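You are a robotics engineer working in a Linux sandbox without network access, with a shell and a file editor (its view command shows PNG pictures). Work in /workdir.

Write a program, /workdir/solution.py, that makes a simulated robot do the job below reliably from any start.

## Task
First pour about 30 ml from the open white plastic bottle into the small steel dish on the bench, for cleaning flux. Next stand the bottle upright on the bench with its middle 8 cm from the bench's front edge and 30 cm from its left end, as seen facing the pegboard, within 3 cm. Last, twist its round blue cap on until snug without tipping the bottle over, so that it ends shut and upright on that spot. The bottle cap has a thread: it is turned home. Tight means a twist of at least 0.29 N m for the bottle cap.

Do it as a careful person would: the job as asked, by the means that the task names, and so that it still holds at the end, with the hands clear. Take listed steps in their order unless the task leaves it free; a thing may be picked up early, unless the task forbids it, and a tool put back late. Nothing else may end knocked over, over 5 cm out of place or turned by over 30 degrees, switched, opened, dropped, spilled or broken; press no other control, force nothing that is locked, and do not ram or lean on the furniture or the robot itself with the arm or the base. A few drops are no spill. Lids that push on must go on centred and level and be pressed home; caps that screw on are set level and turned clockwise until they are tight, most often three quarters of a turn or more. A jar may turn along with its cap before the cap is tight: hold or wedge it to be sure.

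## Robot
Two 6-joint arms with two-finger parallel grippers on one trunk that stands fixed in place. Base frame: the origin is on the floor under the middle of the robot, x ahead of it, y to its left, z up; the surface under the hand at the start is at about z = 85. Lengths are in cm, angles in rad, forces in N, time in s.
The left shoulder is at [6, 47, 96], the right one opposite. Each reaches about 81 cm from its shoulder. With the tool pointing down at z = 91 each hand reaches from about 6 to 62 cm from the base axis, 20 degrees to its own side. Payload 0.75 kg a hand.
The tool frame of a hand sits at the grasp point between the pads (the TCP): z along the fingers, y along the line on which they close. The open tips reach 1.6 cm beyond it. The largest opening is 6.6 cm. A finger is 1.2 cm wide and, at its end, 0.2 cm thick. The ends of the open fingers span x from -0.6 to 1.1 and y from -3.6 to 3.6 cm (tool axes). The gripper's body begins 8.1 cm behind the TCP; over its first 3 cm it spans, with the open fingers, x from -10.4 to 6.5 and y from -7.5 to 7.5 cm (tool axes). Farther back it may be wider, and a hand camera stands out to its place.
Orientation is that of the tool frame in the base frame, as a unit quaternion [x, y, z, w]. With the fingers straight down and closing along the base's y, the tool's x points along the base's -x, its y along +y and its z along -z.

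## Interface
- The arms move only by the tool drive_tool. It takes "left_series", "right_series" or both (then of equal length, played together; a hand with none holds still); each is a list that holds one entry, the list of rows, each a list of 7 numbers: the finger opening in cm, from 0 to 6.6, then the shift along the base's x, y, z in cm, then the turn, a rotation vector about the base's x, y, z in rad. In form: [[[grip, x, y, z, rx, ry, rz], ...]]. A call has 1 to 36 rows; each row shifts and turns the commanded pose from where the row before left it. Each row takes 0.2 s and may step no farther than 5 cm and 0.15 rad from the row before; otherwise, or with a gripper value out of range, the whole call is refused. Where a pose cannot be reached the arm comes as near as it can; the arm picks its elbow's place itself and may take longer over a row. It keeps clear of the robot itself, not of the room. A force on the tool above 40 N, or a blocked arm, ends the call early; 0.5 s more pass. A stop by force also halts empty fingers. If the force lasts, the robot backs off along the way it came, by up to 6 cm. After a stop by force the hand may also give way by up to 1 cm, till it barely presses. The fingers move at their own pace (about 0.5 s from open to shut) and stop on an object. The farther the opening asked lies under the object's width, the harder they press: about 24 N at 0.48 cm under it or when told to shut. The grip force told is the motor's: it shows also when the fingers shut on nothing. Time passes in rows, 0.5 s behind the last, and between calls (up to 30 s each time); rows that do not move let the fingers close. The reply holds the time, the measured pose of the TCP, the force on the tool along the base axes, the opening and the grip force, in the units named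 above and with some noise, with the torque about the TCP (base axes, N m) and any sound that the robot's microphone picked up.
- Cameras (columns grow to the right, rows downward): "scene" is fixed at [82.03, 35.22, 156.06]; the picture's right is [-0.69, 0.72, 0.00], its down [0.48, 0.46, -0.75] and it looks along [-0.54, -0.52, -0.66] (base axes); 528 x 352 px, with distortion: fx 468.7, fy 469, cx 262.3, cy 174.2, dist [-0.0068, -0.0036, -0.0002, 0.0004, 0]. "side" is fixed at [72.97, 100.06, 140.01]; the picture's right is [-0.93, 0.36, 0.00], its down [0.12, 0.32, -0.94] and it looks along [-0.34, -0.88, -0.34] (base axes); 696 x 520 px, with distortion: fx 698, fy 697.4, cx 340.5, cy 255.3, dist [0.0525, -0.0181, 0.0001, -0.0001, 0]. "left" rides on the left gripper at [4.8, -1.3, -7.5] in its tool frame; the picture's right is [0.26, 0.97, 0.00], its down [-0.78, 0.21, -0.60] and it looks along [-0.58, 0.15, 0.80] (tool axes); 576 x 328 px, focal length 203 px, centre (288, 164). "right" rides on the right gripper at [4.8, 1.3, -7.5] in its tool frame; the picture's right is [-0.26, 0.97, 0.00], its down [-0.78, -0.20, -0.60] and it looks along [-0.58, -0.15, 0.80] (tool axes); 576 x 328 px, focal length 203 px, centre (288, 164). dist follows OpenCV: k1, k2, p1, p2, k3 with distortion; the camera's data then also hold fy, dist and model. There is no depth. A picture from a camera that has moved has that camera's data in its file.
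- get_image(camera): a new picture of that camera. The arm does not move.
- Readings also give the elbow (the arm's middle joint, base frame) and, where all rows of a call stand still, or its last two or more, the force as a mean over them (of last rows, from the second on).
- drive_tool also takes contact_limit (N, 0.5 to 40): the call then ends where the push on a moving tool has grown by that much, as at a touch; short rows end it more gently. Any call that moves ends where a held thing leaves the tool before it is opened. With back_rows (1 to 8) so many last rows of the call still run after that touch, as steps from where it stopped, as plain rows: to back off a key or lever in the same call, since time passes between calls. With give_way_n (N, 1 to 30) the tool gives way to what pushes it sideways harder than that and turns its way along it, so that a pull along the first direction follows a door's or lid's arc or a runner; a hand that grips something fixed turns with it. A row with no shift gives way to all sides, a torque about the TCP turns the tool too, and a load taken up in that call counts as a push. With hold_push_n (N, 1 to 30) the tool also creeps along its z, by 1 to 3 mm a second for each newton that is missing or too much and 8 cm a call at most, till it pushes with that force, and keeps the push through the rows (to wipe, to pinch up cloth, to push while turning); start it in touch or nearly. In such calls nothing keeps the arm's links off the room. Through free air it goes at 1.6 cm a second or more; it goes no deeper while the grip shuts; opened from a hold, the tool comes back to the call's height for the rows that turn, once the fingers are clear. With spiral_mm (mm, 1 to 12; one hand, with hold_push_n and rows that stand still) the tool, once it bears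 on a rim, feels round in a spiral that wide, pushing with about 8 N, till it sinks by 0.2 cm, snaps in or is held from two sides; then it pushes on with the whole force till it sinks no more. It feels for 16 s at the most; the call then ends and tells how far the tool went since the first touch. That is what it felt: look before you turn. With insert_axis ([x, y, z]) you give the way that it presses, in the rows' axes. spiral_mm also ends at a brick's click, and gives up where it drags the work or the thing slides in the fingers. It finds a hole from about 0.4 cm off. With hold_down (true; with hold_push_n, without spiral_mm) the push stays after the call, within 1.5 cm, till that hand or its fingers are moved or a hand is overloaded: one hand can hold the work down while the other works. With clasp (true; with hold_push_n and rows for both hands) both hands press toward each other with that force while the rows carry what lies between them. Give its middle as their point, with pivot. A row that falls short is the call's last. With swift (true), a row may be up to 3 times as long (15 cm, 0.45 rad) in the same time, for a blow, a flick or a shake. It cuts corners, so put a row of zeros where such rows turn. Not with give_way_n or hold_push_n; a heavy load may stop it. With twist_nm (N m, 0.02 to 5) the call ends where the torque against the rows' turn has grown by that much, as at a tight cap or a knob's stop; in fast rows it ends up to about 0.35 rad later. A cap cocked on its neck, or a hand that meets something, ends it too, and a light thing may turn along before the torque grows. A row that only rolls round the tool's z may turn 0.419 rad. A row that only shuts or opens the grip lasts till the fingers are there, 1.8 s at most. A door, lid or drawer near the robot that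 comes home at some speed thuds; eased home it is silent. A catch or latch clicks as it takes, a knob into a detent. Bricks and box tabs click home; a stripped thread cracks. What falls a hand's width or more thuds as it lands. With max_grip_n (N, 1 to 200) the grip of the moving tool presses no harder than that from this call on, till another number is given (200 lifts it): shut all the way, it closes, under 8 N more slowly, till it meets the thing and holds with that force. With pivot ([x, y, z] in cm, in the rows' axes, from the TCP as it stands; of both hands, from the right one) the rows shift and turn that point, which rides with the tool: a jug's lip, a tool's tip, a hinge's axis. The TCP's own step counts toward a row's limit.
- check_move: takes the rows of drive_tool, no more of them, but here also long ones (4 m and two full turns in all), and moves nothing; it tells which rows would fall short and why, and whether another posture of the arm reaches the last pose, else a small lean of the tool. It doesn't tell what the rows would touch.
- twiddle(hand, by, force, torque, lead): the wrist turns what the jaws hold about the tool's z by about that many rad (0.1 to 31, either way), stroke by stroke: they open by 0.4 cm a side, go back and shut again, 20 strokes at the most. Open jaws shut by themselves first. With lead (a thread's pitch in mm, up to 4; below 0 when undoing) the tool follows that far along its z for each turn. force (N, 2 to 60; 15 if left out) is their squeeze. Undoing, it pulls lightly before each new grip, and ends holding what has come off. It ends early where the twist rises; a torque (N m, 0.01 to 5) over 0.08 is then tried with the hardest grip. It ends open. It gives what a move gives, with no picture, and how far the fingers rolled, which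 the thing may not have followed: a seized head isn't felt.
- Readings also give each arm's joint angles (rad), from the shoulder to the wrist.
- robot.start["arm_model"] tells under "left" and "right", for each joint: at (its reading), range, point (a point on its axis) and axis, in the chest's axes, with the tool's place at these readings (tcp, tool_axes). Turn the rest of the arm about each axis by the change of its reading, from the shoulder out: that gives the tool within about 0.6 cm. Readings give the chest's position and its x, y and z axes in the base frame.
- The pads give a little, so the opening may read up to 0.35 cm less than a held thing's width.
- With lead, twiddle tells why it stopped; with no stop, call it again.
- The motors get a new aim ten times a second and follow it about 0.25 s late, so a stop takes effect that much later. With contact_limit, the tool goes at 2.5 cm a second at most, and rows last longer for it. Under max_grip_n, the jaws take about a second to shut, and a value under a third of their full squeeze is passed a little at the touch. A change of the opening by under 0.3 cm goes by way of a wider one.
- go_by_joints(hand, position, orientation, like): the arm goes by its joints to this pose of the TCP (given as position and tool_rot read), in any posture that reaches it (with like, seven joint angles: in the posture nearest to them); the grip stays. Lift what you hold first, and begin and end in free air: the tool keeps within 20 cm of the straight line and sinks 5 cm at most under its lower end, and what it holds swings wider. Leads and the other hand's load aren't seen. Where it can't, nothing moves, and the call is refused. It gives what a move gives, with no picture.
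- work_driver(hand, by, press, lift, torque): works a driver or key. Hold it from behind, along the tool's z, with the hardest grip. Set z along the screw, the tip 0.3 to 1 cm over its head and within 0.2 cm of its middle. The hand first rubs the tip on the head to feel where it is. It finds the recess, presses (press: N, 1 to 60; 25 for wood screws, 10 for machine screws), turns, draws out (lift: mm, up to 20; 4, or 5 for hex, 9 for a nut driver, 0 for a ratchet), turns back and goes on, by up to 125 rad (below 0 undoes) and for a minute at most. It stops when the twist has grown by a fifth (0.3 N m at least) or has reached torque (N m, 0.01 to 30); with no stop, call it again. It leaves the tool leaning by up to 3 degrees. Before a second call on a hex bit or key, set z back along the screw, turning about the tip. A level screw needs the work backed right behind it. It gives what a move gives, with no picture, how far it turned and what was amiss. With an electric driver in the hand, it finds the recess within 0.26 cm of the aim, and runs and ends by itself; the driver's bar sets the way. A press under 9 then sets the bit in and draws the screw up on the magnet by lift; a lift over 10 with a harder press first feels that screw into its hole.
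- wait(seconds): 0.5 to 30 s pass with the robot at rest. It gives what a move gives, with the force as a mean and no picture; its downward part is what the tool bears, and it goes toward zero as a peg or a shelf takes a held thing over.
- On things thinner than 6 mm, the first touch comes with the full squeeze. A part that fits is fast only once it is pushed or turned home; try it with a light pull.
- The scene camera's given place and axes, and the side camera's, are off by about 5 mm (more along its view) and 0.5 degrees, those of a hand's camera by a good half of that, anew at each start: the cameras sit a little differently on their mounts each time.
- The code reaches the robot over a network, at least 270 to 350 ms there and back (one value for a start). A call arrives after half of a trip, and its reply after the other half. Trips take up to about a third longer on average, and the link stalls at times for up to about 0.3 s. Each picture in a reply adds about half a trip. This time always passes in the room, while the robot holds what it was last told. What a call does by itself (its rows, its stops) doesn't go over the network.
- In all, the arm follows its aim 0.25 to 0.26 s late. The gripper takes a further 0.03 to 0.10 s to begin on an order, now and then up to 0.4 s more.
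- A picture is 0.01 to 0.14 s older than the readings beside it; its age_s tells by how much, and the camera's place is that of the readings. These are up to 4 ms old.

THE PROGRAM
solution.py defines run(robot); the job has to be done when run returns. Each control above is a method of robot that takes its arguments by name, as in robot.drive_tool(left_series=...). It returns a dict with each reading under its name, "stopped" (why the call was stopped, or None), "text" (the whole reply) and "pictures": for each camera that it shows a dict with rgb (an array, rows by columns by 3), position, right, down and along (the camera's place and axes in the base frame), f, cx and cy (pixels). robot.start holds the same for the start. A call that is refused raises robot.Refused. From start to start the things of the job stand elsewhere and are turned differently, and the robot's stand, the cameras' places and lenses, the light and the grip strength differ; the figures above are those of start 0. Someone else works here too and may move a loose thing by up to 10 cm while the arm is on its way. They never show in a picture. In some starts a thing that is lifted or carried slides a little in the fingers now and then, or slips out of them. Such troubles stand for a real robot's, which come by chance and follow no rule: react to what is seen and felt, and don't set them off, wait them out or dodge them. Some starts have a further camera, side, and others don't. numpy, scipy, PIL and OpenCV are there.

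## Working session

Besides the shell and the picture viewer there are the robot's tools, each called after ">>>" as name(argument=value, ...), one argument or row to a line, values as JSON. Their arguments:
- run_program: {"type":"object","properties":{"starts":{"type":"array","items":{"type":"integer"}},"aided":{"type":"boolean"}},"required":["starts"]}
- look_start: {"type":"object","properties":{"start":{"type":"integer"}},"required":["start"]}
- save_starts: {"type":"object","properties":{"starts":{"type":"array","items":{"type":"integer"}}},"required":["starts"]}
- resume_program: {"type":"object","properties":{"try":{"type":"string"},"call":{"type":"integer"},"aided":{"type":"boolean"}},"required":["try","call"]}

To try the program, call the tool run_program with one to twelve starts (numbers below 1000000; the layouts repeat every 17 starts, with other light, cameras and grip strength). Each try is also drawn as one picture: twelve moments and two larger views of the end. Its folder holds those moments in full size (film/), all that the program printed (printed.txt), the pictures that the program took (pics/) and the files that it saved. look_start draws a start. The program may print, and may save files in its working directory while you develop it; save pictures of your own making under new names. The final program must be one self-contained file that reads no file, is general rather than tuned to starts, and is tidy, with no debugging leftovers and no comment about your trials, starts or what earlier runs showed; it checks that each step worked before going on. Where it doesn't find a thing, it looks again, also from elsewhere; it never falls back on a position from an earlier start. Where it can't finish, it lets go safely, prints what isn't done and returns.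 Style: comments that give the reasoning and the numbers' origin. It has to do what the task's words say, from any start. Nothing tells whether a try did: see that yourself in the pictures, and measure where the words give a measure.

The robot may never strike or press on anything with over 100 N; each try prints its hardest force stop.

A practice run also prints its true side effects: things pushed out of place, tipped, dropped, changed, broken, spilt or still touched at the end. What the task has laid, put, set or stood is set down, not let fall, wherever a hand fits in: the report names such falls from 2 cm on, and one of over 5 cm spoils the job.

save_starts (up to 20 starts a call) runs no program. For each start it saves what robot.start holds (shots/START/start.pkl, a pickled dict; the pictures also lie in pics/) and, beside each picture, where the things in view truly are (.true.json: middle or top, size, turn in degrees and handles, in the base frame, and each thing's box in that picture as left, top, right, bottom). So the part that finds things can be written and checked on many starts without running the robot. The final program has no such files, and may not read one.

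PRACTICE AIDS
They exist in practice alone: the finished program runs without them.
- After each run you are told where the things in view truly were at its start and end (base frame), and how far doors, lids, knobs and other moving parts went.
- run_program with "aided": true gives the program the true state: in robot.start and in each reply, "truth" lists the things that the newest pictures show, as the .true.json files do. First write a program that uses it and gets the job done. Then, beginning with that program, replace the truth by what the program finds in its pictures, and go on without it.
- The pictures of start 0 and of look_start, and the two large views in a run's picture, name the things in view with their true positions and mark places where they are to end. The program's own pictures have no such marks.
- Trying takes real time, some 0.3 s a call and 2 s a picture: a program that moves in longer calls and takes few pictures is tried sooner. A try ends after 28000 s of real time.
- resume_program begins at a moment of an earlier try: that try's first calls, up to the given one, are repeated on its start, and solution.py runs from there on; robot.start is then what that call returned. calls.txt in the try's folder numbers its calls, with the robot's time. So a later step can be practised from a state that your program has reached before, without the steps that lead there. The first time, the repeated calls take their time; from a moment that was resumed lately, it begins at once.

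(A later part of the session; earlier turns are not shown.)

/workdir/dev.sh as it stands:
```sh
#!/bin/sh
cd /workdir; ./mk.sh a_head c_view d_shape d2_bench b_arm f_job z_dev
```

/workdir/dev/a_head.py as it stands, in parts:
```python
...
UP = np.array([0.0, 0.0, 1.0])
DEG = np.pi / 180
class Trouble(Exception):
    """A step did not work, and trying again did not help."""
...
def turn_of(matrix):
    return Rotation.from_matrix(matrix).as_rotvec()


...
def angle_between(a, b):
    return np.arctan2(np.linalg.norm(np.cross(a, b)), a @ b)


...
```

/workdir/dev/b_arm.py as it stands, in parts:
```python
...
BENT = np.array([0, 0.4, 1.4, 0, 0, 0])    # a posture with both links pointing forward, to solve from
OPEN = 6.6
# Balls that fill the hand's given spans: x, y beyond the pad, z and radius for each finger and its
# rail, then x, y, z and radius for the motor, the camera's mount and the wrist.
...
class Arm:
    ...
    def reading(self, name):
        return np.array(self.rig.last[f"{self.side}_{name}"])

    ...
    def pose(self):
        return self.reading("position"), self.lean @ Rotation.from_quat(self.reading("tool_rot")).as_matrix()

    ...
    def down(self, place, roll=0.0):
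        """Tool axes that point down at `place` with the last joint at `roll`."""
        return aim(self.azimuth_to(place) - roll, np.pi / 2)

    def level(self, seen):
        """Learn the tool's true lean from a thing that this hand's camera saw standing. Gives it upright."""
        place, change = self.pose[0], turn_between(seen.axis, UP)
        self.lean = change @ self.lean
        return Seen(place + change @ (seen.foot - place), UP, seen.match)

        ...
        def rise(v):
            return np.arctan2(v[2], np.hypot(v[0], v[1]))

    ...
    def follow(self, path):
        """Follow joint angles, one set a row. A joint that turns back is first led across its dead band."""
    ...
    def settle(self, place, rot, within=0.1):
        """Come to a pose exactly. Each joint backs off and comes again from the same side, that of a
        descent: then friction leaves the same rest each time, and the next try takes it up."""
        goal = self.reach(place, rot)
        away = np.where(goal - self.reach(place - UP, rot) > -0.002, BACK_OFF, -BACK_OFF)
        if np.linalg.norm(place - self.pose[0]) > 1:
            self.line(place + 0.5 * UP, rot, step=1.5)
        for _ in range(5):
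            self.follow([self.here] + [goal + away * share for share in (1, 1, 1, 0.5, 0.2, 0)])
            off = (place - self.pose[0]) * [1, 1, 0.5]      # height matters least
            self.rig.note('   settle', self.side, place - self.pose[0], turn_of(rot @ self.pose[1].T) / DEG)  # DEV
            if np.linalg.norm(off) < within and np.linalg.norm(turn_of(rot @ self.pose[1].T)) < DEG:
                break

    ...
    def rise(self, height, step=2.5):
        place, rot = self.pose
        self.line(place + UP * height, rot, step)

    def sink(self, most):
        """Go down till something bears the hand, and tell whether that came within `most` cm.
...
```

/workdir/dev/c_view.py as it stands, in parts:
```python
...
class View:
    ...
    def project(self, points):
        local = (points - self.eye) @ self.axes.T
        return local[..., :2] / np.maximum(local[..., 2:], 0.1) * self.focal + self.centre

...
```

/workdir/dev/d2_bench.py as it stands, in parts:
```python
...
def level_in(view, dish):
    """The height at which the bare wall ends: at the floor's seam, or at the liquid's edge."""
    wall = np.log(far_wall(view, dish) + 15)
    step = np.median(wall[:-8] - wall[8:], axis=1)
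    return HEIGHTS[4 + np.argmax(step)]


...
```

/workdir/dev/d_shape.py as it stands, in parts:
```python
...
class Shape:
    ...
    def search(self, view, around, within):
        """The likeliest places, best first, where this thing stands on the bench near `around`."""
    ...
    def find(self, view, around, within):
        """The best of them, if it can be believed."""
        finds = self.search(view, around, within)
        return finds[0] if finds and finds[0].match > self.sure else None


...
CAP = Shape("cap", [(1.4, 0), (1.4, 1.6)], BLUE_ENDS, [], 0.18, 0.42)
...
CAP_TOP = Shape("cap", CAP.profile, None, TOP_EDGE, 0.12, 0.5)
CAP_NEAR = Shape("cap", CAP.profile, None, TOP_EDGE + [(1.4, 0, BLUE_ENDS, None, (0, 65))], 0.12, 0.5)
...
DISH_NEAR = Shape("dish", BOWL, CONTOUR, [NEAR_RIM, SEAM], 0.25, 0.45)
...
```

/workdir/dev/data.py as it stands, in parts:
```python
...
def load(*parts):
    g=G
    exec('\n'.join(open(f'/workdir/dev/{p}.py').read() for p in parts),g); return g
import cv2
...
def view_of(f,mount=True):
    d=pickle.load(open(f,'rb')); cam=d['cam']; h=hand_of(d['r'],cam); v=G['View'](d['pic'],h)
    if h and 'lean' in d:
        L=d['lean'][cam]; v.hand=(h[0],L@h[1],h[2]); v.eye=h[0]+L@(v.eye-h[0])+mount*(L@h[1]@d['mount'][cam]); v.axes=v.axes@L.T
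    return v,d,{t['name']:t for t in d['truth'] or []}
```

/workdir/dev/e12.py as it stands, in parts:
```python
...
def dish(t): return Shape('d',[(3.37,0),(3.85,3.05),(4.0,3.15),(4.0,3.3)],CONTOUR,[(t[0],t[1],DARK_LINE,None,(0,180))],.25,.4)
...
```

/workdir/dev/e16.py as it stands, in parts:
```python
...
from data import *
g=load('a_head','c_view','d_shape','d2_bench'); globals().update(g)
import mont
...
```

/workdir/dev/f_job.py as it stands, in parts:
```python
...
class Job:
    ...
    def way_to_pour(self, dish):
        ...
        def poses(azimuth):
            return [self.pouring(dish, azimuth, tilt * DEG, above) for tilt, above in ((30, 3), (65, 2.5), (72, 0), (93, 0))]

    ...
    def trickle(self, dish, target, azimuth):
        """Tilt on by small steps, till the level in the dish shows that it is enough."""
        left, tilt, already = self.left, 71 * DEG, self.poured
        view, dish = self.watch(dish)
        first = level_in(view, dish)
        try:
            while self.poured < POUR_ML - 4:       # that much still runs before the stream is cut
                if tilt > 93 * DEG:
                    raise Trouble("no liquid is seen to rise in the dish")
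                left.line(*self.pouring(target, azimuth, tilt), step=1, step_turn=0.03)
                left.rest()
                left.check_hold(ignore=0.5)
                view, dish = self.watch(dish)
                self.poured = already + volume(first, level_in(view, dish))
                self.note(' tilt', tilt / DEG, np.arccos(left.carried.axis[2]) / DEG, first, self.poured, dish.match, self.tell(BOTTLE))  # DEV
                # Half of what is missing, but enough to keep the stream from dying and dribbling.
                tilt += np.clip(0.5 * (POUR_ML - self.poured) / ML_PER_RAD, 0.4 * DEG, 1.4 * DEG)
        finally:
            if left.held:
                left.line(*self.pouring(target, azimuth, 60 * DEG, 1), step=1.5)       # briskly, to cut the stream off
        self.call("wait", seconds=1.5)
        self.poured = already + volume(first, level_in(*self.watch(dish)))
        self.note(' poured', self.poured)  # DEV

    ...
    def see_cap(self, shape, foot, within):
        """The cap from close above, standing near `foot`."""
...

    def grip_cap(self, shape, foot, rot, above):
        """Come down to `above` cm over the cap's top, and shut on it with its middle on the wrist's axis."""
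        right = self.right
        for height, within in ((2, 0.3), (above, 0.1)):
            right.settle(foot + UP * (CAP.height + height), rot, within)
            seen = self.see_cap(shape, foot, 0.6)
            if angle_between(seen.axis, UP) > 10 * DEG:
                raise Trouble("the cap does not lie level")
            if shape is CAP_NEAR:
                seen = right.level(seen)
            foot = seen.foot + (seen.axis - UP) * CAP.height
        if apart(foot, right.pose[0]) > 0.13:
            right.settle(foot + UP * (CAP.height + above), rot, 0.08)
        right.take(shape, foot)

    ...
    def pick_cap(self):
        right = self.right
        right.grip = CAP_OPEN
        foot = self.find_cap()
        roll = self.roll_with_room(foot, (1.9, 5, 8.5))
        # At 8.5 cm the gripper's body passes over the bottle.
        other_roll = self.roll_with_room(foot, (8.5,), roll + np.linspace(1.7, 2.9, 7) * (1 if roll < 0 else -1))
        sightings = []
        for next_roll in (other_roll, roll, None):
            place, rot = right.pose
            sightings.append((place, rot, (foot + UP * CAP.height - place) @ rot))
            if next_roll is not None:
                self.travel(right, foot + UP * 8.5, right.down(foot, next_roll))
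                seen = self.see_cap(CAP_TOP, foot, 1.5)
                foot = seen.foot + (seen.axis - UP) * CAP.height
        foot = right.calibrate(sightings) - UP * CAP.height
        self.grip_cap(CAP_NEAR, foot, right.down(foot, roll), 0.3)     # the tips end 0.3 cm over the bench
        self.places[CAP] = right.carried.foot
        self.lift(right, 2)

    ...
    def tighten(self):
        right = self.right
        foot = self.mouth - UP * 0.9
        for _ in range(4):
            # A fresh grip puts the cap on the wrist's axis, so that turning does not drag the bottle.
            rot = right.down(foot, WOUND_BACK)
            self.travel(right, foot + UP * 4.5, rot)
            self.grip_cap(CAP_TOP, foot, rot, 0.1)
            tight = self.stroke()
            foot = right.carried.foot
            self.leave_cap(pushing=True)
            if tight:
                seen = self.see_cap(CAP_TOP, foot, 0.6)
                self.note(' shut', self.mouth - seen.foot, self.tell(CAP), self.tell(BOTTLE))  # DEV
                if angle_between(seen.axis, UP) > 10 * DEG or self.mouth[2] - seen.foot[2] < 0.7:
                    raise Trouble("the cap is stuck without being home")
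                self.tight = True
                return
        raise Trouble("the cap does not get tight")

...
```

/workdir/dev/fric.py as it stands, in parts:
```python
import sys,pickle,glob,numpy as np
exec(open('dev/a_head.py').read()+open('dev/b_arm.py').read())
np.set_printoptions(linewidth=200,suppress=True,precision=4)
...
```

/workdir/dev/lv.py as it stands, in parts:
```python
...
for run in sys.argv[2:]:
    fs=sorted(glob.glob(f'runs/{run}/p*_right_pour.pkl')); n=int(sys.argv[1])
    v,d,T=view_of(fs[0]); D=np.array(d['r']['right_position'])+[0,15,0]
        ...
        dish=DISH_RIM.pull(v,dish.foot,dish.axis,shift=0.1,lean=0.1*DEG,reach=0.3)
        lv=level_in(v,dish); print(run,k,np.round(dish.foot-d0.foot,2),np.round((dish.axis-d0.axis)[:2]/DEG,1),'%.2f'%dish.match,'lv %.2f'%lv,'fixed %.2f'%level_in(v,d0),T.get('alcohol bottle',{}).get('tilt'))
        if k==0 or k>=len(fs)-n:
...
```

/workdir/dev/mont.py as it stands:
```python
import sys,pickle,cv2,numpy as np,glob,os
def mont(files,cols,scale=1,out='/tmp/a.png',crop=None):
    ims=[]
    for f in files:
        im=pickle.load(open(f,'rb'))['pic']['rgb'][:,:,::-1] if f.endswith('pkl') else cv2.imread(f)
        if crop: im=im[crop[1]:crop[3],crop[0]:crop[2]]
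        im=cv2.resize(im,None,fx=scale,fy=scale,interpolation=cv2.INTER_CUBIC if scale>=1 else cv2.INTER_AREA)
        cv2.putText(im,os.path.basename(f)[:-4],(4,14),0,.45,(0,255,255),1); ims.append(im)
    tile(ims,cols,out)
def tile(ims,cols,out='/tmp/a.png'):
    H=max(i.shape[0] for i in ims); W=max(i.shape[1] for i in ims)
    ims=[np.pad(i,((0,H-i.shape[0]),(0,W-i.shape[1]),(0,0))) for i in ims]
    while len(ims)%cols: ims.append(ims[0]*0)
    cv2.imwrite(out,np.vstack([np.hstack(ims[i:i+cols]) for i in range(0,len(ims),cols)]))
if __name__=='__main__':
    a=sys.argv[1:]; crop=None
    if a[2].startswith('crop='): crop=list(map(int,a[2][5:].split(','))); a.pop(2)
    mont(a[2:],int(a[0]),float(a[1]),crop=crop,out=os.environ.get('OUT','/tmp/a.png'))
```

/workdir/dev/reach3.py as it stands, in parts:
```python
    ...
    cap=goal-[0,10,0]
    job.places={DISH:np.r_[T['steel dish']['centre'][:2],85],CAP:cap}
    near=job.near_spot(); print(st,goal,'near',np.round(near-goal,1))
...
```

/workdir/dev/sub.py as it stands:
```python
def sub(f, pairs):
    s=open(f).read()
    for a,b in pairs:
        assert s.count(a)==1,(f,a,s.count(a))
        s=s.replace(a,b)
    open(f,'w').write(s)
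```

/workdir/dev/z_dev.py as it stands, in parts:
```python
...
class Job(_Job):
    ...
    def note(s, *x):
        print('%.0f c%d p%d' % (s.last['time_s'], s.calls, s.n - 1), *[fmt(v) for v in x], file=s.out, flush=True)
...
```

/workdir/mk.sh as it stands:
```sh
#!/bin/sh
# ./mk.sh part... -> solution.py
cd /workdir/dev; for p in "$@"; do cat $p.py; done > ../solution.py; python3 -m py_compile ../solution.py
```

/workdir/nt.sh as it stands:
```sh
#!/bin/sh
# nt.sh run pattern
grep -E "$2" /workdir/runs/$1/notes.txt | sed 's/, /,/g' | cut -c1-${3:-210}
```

View /tmp/a.png

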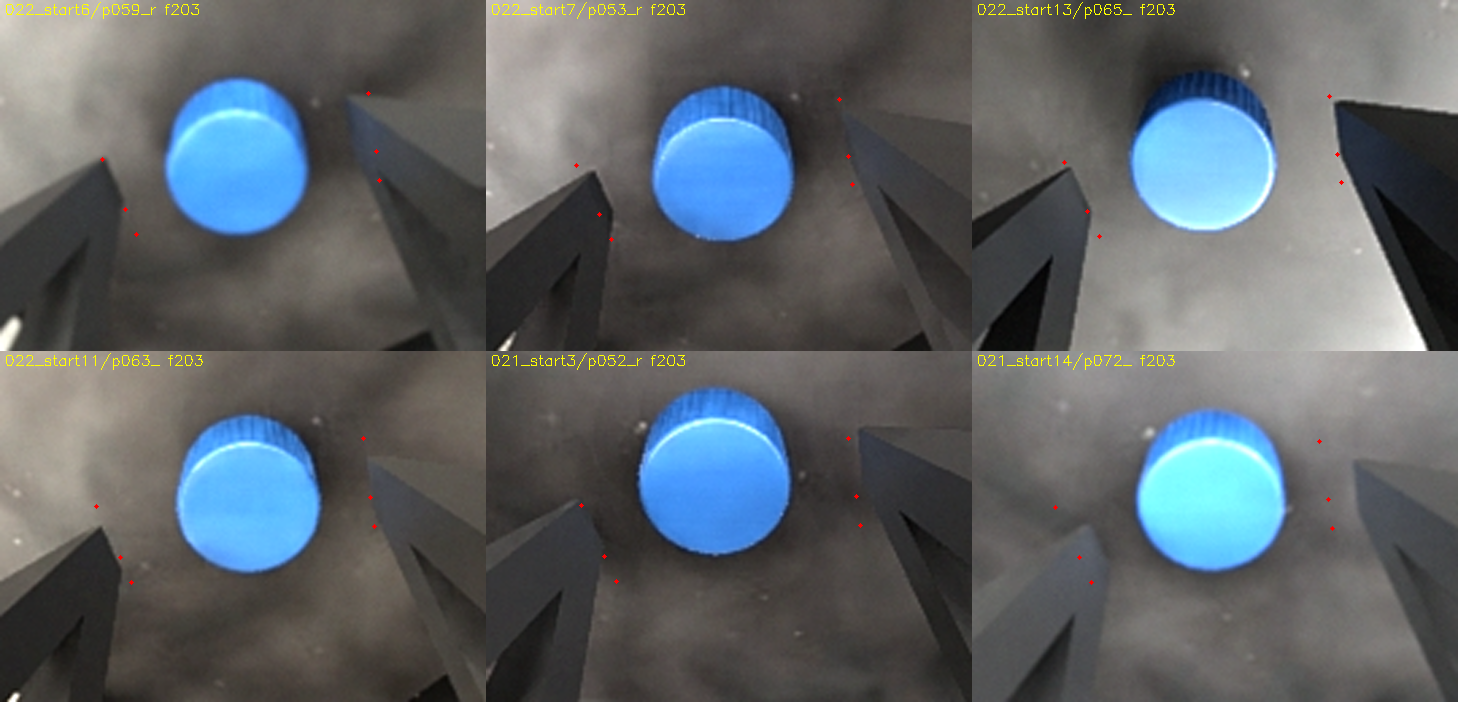

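```bash
cd /workdir && python3 - <<'EOF'
import sys; sys.path.insert(0,'dev')
from sub import sub
sub('dev/f_job.py',[
('''    def grip_cap(self, shape, foot, rot, above):
        """Come down to `above` cm over the cap's top, and shut on it with its middle on the wrist's axis."""
        right = self.right
        for height, within in ((2, 0.3), (above, 0.1)):
            right.settle(foot + UP * (CAP.height + height), rot, within)
            seen = self.see_cap(shape, foot, 0.6)
            if angle_between(seen.axis, UP) > 10 * DEG:
                raise Trouble("the cap does not lie level")
            if shape is CAP_NEAR:
                seen = right.level(seen)
            foot = seen.foot + (seen.axis - UP) * CAP.height
        if apart''','''    def over_cap(self, shape, foot, rot, above, within):
        """Come to `above` cm over the cap's top. Gives its foot as seen from there."""
        self.right.settle(foot + UP * (CAP.height + above), rot, within)
        seen = self.see_cap(shape, foot, 0.6)
        if angle_between(seen.axis, UP) > 10 * DEG:
            raise Trouble("the cap does not lie level")
        if shape is CAP_NEAR:
            seen = self.right.level(seen)
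        return seen.foot + (seen.axis - UP) * CAP.height

    def grip_cap(self, shape, foot, rot, above):
        """Shut on the cap from `above` cm over its top, with its middle on the wrist's axis."""
        right = self.right
        foot = self.over_cap(shape, foot, rot, above, 0.1)
        if apart'''),
('''        self.grip_cap(CAP_NEAR, foot, right.down(foot, roll), 0.3)     # the tips end 0.3 cm over the bench
''','''        rot = right.down(foot, roll)
        foot = self.over_cap(CAP_NEAR, foot, rot, 2, 0.3)
        # The camera may also sit a cm nearer to the tips or farther off. A light touch on the bench tells.
        if not right.sink(3.6):
            raise Trouble("the fingertips do not find the bench beside the cap")
        error = right.pose[0][2] - TIPS - foot[2]
        self.note(' bench', right.pose[0], error, right.reading('wrist_force'))  # DEV
        right.rise(0.6)
        if abs(error) > 1.6:
            raise Trouble("the right hand comes to rest before it reaches the cap")
        right.mount = right.mount - [0, 0, error]
        self.grip_cap(CAP_NEAR, foot + UP * error, rot, 0.3)           # the tips end 0.3 cm over the bench
'''),
('''            self.grip_cap(CAP_TOP, foot, rot, 0.1)
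''','''            self.grip_cap(CAP_TOP, self.over_cap(CAP_TOP, foot, rot, 2, 0.3), rot, 0.15)
'''),
])
sub('dev/b_arm.py',[
("OPEN = 6.6\n","OPEN, TIPS = 6.6, 1.6              # the widest opening, and how far the tips reach beyond the TCP\n"),
])
EOF
./dev.sh; cat runs/022_start{13,1,11,15}/notes.txt runs/021_start{2,3}/notes.txt | grep "settle" | python3 -c "
import sys,re,ast,numpy as np
z=[]
for l in sys.stdin:
    m=re.search(r'settle (\w+) (\[.*?\])',l); z.append((m.group(1),ast.literal_eval(m.group(2))))
for s in ('left','right'):
    a=np.array([v for k,v in z if k==s]); print(s,len(a),a.mean(0).round(2),a.std(0).round(2),np.sort(a[:,2])[:8],np.sort(a[:,2])[-5:])
"; for r in 13 1 11 15; do echo == $r; ./nt.sh 022_start$r "tilt 8|poured|touch| rim| in |snug|shut| roll" 150 | awk '{$1="";$2="";$3="";print}' ; done
```

```text
left 25 [-0.02 -0.03 -0.02] [0.07 0.1  0.1 ] [-0.22 -0.17 -0.16 -0.15 -0.13 -0.09 -0.09 -0.09] [0.1  0.11 0.12 0.12 0.16]
right 81 [-0.02 -0.01  0.02] [0.07 0.09 0.15] [-0.24 -0.24 -0.18 -0.17 -0.16 -0.15 -0.15 -0.15] [0.32 0.44 0.44 0.46 0.49]
== 13
   tilt 80.8 80.73 0.39 -1.74 0.75 <b [25.9,22.1,91.1] t76 y-142>
   tilt 82.2 82.58 0.39 -0.87 0.75 <b [26.0,22.1,91.3] t78 y-143>
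   tilt 83.6 83.53 0.39 -7.72 0.75 <b [25.9,22.1,91.5] t79 y-144>
   tilt 85.0 84.78 0.39 0.88 0.74 <b [25.9,22.1,91.6] t80 y-144>
   tilt 86.4 86.28 0.39 10.77 0.75 <b [25.9,22.0,91.8] t82 y-145>
   tilt 87.8 87.9 0.39 22.09 0.73 <b [26.0,22.0,91.9] t84 y-146>
   tilt 88.41 88.47 0.39 28.96 0.71 <b [25.9,22.1,92.0] t84 y-146>
   poured 30.95
   touch [0.07,-0.04,0.82] <c [30.4,-0.5,97.8] t1 y178> <b [30.5,-0.5,91.6] t1 y-79>
   in [2.53,-0.85] 0.7
   roll False -0.87 0.04 [30.15,-0.1,98.69] 2.6 <c [30.6,-0.4,97.5] t0 y78> <b [30.6,-0.4,91.4] t0 y-79>
   roll False 0.88 0.07 [30.33,-0.24,98.58] 2.61 <c [30.7,-0.5,97.5] t2 y-22> <b [30.6,-0.4,91.4] t1 y-79>
   ! drive_tool stopped in row 21 (right hand): the torque grew by the amount asked; the commanded pose is now the measured one {}
   roll True 1.86 -0.14 [30.27,-0.24,98.49] 2.62 <c [30.7,-0.5,97.4] t1 y-78> <b [30.6,-0.4,91.4] t1 y-79>
   snug 1.86 0.09 2.62 <c [30.7,-0.5,97.4] t1 y-78>
   snug 1.87 0.23 2.62 <c [30.7,-0.5,97.4] t1 y-78>
   snug 1.87 0.37 2.62 <c [30.7,-0.5,97.4] t1 y-78>
   snug 1.89 0.44 2.62 <c [30.7,-0.5,97.4] t1 y-79>
   snug 1.91 0.45 2.62 <c [30.7,-0.5,97.4] t1 y-80>
   shut [-0.3,0.08,1.42] <c [30.7,-0.5,97.4] t1 y-79> <b [30.6,-0.4,91.4] t1 y-79>
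== 1
   tilt 80.58 80.8 0.54 20.59 0.67 <b [36.6,24.4,92.3] t84 y-123>
   tilt 81.31 81.46 0.54 26.54 0.7 <b [36.6,24.6,92.3] t84 y-123>
   poured 29.57
   touch [0.09,-0.02,0.88] <c [35.5,-5.7,97.7] t1 y-81> <b [35.6,-5.7,91.5] t1 y-86>
   in [3.05,0.18] 0.72
   roll False -0.86 0.12 [35.64,-5.97,98.23] 2.61 <c [35.5,-5.6,97.6] t1 y180> <b [35.6,-5.6,91.4] t1 y-86>
   roll False 0.89 0.07 [35.7,-6.08,98.06] 2.61 <c [35.6,-5.7,97.4] t1 y79> <b [35.6,-5.6,91.4] t1 y-86>
   ! drive_tool stopped in row 21 (right hand): the torque grew by the amount asked; the commanded pose is now the measured one {}
   roll True 1.86 -0.12 [35.63,-6.07,97.97] 2.61 <c [35.6,-5.7,97.4] t1 y24> <b [35.5,-5.7,91.4] t1 y-86>
   snug 1.86 0.09 2.61 <c [35.6,-5.7,97.4] t1 y24>
   snug 1.86 0.24 2.61 <c [35.6,-5.7,97.4] t1 y24>
   snug 1.87 0.37 2.61 <c [35.5,-5.7,97.4] t1 y24>
   snug 1.88 0.38 2.6 <c [35.5,-5.7,97.4] t1 y23>
   snug 1.9 0.41 2.6 <c [35.5,-5.7,97.4] t1 y22>
   snug 1.92 0.46 2.6 <c [35.5,-5.7,97.4] t1 y21>
   shut [-0.15,0.13,1.29] <c [35.5,-5.7,97.4] t1 y21> <b [35.5,-5.7,91.4] t1 y-86>
== 11
   tilt 80.8 80.91 0.48 -0.88 0.68 <b [25.9,23.7,91.5] t79 y170>
   tilt 82.2 82.16 0.48 1.78 0.69 <b [25.9,23.6,91.6] t80 y174>
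   tilt 83.6 83.5 0.48 11.84 0.69 <b [25.9,23.6,91.8] t82 y179>
   tilt 85.0 85.29 0.48 18.49 0.69 <b [26.0,23.7,92.0] t83 y-176>
   tilt 85.89 85.74 0.48 22.37 0.7 <b [25.9,23.6,92.1] t84 y-173>
   tilt 86.48 86.44 0.48 31.34 0.7 <b [26.0,23.7,92.0] t85 y-170>
   poured 35.43
   touch [0.06,-0.08,0.95] <c [30.3,-4.9,97.7] t1 y-26> <b [30.4,-4.9,91.4] t1 y169>
   in [1.84,-0.35] 0.77
   roll False -0.84 0.04 [30.44,-4.55,98.53] 2.62 <c [30.5,-4.8,97.6] t1 y-124> <b [30.4,-5.0,91.4] t1 y169>
   roll False 0.9 0.06 [30.54,-4.67,98.41] 2.62 <c [30.6,-5.0,97.5] t1 y136> <b [30.5,-5.0,91.4] t1 y169>
   ! drive_tool stopped in row 22 (right hand): the torque grew by the amount asked; the commanded pose is now the measured one {}
   roll True 1.92 -0.09 [30.42,-4.71,98.31] 2.62 <c [30.5,-5.1,97.4] t1 y78> <b [30.4,-5.0,91.4] t1 y169>
   snug 1.92 0.09 2.62 <c [30.5,-5.1,97.4] t1 y78>
   snug 1.92 0.19 2.62 <c [30.5,-5.1,97.4] t1 y78>
   snug 1.93 0.4 2.62 <c [30.5,-5.1,97.4] t1 y78>
   snug 1.95 0.46 2.62 <c [30.5,-5.1,97.4] t1 y77>
   shut [-0.18,0.21,1.32] <c [30.5,-5.1,97.4] t1 y78> <b [30.4,-5.1,91.4] t1 y169>
== 15
   tilt 80.8 80.57 0.48 17.52 0.64 <b [25.8,23.1,92.1] t83 y33>
   tilt 81.77 81.69 0.48 24.34 0.64 <b [25.8,23.2,92.0] t84 y33>
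   tilt 82.2 82.43 0.48 28.32 0.63 <b [25.7,23.1,92.2] t85 y35>
   poured 30.33
   touch [-0.18,0.14,-0.03] <c [30.1,-5.1,98.7] t1 y-16> <b [30.0,-4.9,91.5] t0 y25>
   rim [-0.03,0.19,0.0] dz 0.4 drift [-0.01,-0.18,-0.0]
   touch [0.09,-0.09,1.09] <c [29.9,-4.8,97.7] t1 y-17> <b [30.0,-4.9,91.4] t1 y25>
   in [1.45,-1.14] 0.78
   roll False -0.9 0.1 [29.68,-4.77,98.23] 2.63 <c [29.9,-4.9,97.5] t0 y-117> <b [29.9,-5.0,91.4] t0 y25>
   roll False 0.86 0.04 [29.8,-4.97,98.1] 2.63 <c [29.9,-5.0,97.4] t0 y142> <b [29.8,-5.0,91.4] t0 y24>
   ! drive_tool stopped in row 20 (right hand): the torque grew by the amount asked; the commanded pose is now the measured one {}
   roll True 1.8 -0.05 [29.84,-5.03,98.05] 2.63 <c [29.9,-4.9,97.4] t0 y88> <b [29.9,-5.0,91.4] t1 y25>
   snug 1.8 0.06 2.63 <c [29.9,-4.9,97.4] t0 y88>
   snug 1.81 0.35 2.63 <c [29.9,-4.9,97.4] t0 y88>
   snug 1.82 0.4 2.63 <c [29.9,-4.9,97.4] t0 y88>
   snug 1.83 0.39 2.63 <c [29.9,-4.9,97.4] t0 y87>
   snug 1.85 0.45 2.63 <c [29.9,-4.9,97.4] t0 y86>
   shut [-0.29,0.07,1.29] <c [29.9,-4.9,97.4] t0 y86> <b [29.9,-5.0,91.4] t0 y24>
```

```bash
cd /workdir && python3 - <<'EOF'
import pickle,glob,numpy as np
for f in sorted(glob.glob('runs/02[12]*/log.pkl')):
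    st,log=pickle.load(open(f,'rb'))
    R=[r['right_finger_force'] for n,k,r in log if 2.3<r['right_opening']<2.8]; L=[r['left_finger_force'] for n,k,r in log if 4.6<r['left_opening']<5.3]
    print(f[5:17],np.median(R) if R else None,np.median(L), np.median([r['left_opening'] for n,k,r in log if 4.6<r['left_opening']<5.3]))
EOF
rm -f /tmp/a.png; python3 dev/lv.py 4 022_start13 022_start1 022_start6 022_start7 | awk '{printf "%s:%s ", $2, $(NF-3)} $2==0{printf "[%s] ",$1}'
```

```text
021_start14/ 31.0 30.9 4.96
021_start2/l 24.95 25.9 5.0
021_start3/l 23.0 22.9 4.96
022_start1/l 27.9 26.0 4.82
022_start11/ 25.0 24.9 4.97
022_start13/ 27.0 26.8 4.9
022_start15/ 27.15 27.0 4.955
022_start6/l None 33.0 4.94
022_start7/l None 28.0 4.96
0:0.45 [022_start13] 1:0.42 2:0.42 3:0.39 4:0.42 5:0.39 6:0.36 7:0.36 8:0.36 9:0.39 10:0.12 11:0.42 12:0.78 13:1.08 14:1.35 15:1.44 0:0.54 [022_start1] 1:0.51 2:0.51 3:0.54 4:0.51 5:0.51 6:0.66 7:1.02 8:1.20 9:1.38 10:1.47 0:0.36 [022_start6] 1:0.33 2:0.36 3:0.33 4:0.33 5:0.30 6:0.30 7:0.15 8:0.72 9:0.96 10:1.23 11:1.32 12:1.38 0:0.48 [022_start7] 1:0.45 2:0.48 3:0.45 4:0.48 5:0.27 6:0.75 7:1.14 8:1.17 9:1.38 10:1.50 
```

View /tmp/a.png

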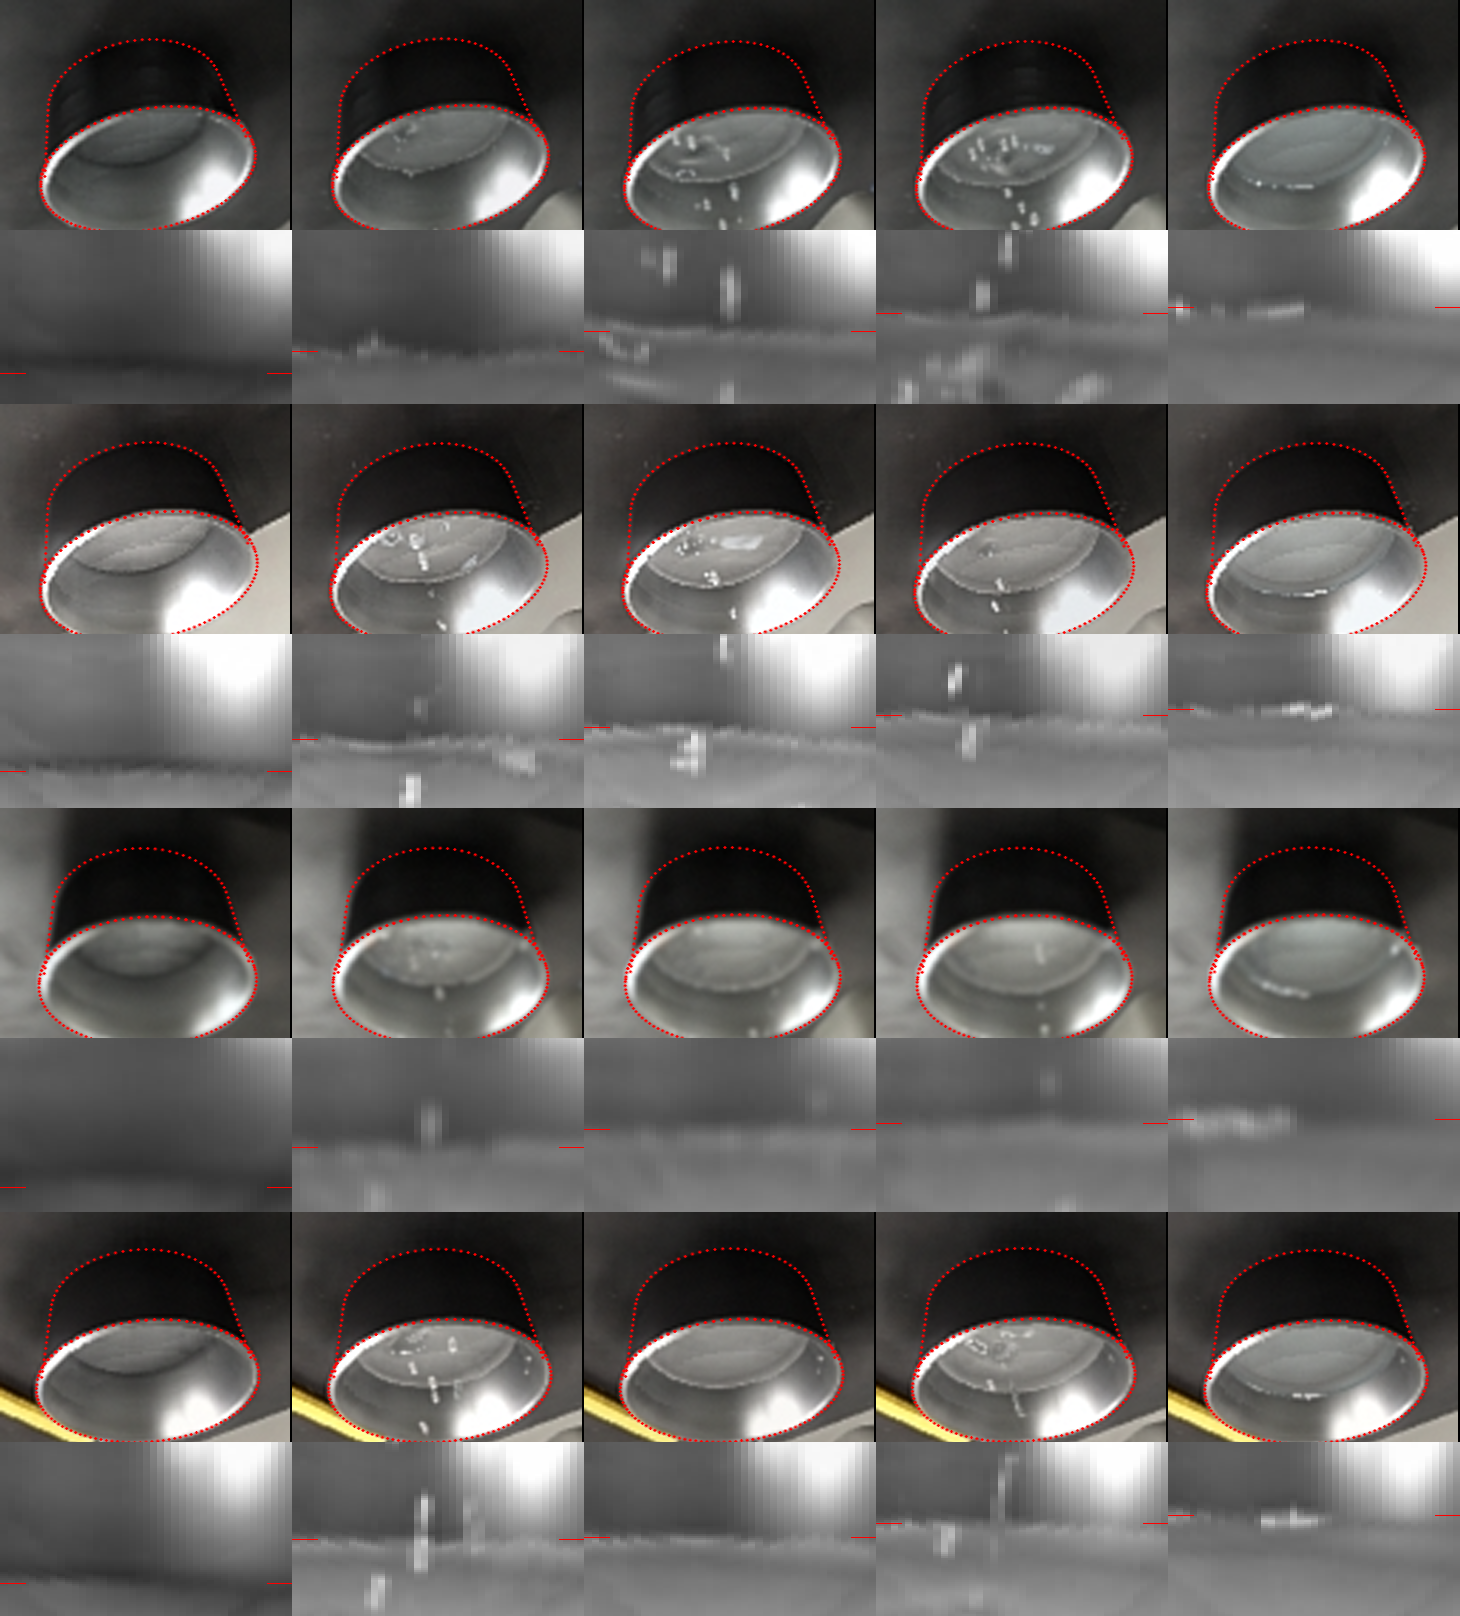

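```bash
cd /workdir && cat > dev/e17.py <<'EOF'
import sys; sys.path.insert(0,'/workdir/dev')
from data import *
g=load('a_head','c_view','d_shape','d2_bench'); globals().update(g)
import mont
ims=[]
for run,k0 in [a.split(':') for a in sys.argv[1:]]:
    fs=sorted(glob.glob(f'runs/{run}/p*_right_pour.pkl'))
    v,d,T=view_of(fs[0]); dish=DISH_NEAR.find(v,np.array(T['steel dish']['centre']),13)
    c=v.project(dish.foot+UP*3.0).astype(int)
    for k in range(int(k0)-1,int(k0)+3):
        v,d,T=view_of(fs[k]); im=d['pic']['rgb'][c[1]-22:c[1]+22,c[0]-36:c[0]+36,::-1]
        im=cv2.resize(np.clip((im-25.)*2,0,255).astype(np.uint8),None,fx=5,fy=5,interpolation=cv2.INTER_CUBIC)
        cv2.putText(im,'%s %d t%s lv%.2f'%(run[4:],k,T['alcohol bottle']['tilt'],level_in(v,dish)),(4,14),0,.5,(0,255,255),1); ims.append(im)
mont.tile(ims,4)
EOF
rm -f /tmp/a.png; python3 dev/e17.py 022_start13:10 022_start6:7 022_start7:5 022_start1:5 022_start11:8
```

```text
(no output)
```

View /tmp/a.png

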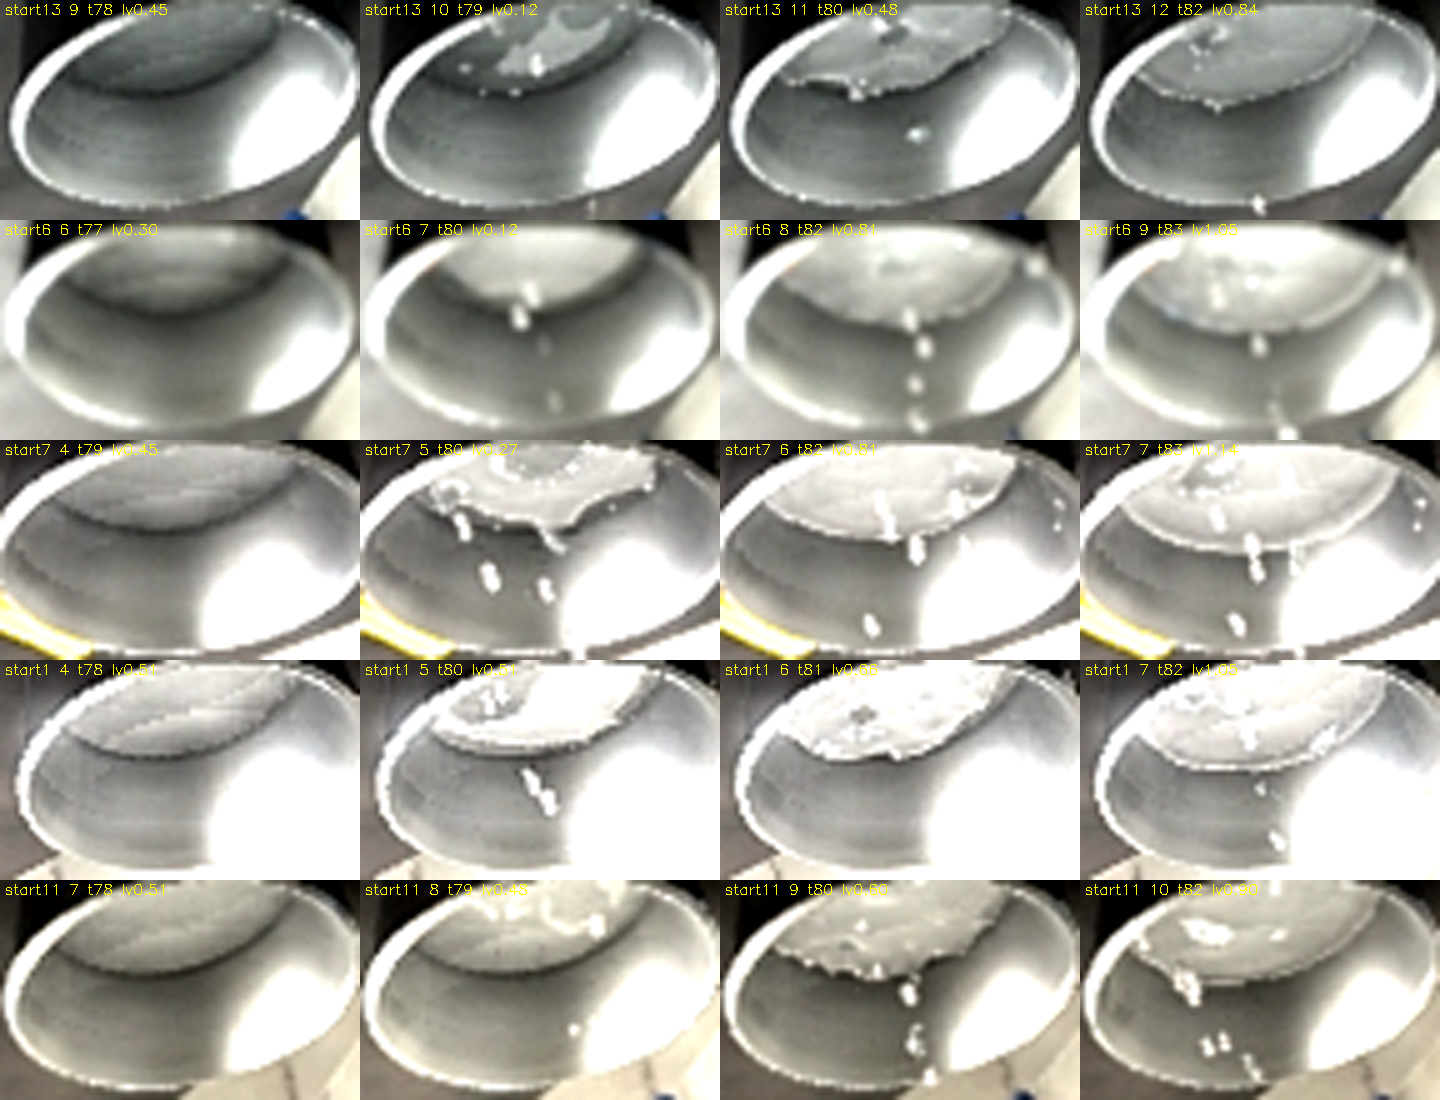

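```bash
cd /workdir && python3 - <<'EOF'
import sys; sys.path.insert(0,'dev')
from sub import sub
sub('dev/b_arm.py',[
('''        for _ in range(5):
            self.follow([self.here] + [goal + away * share for share in (1, 1, 1, 0.5, 0.2, 0)])
            off = (place - self.pose[0]) * [1, 1, 0.5]      # height matters least
''','''        too_high = 0
        for _ in range(5):
            self.follow([self.here] + [goal + away * share for share in (1, 1, 1, 0.5, 0.2, 0)])
            off = (place - self.pose[0]) * [1, 1, 0.5]      # height matters least
            too_high += off[2] < -0.12                      # twice, and the hand rests on something
'''),
('''            if np.linalg.norm(off) < within and np.linalg.norm(turn_of(rot @ self.pose[1].T)) < DEG:
''','''            if too_high > 1 or np.linalg.norm(off) < within and np.linalg.norm(turn_of(rot @ self.pose[1].T)) < DEG:
'''),
])
sub('dev/f_job.py',[("if tilt > 93 * DEG:","if tilt > 95 * DEG:"),("(72, 0), (93, 0))","(72, 0), (95, 0))")])
EOF
./dev.sh
```

```text
(no output)
```

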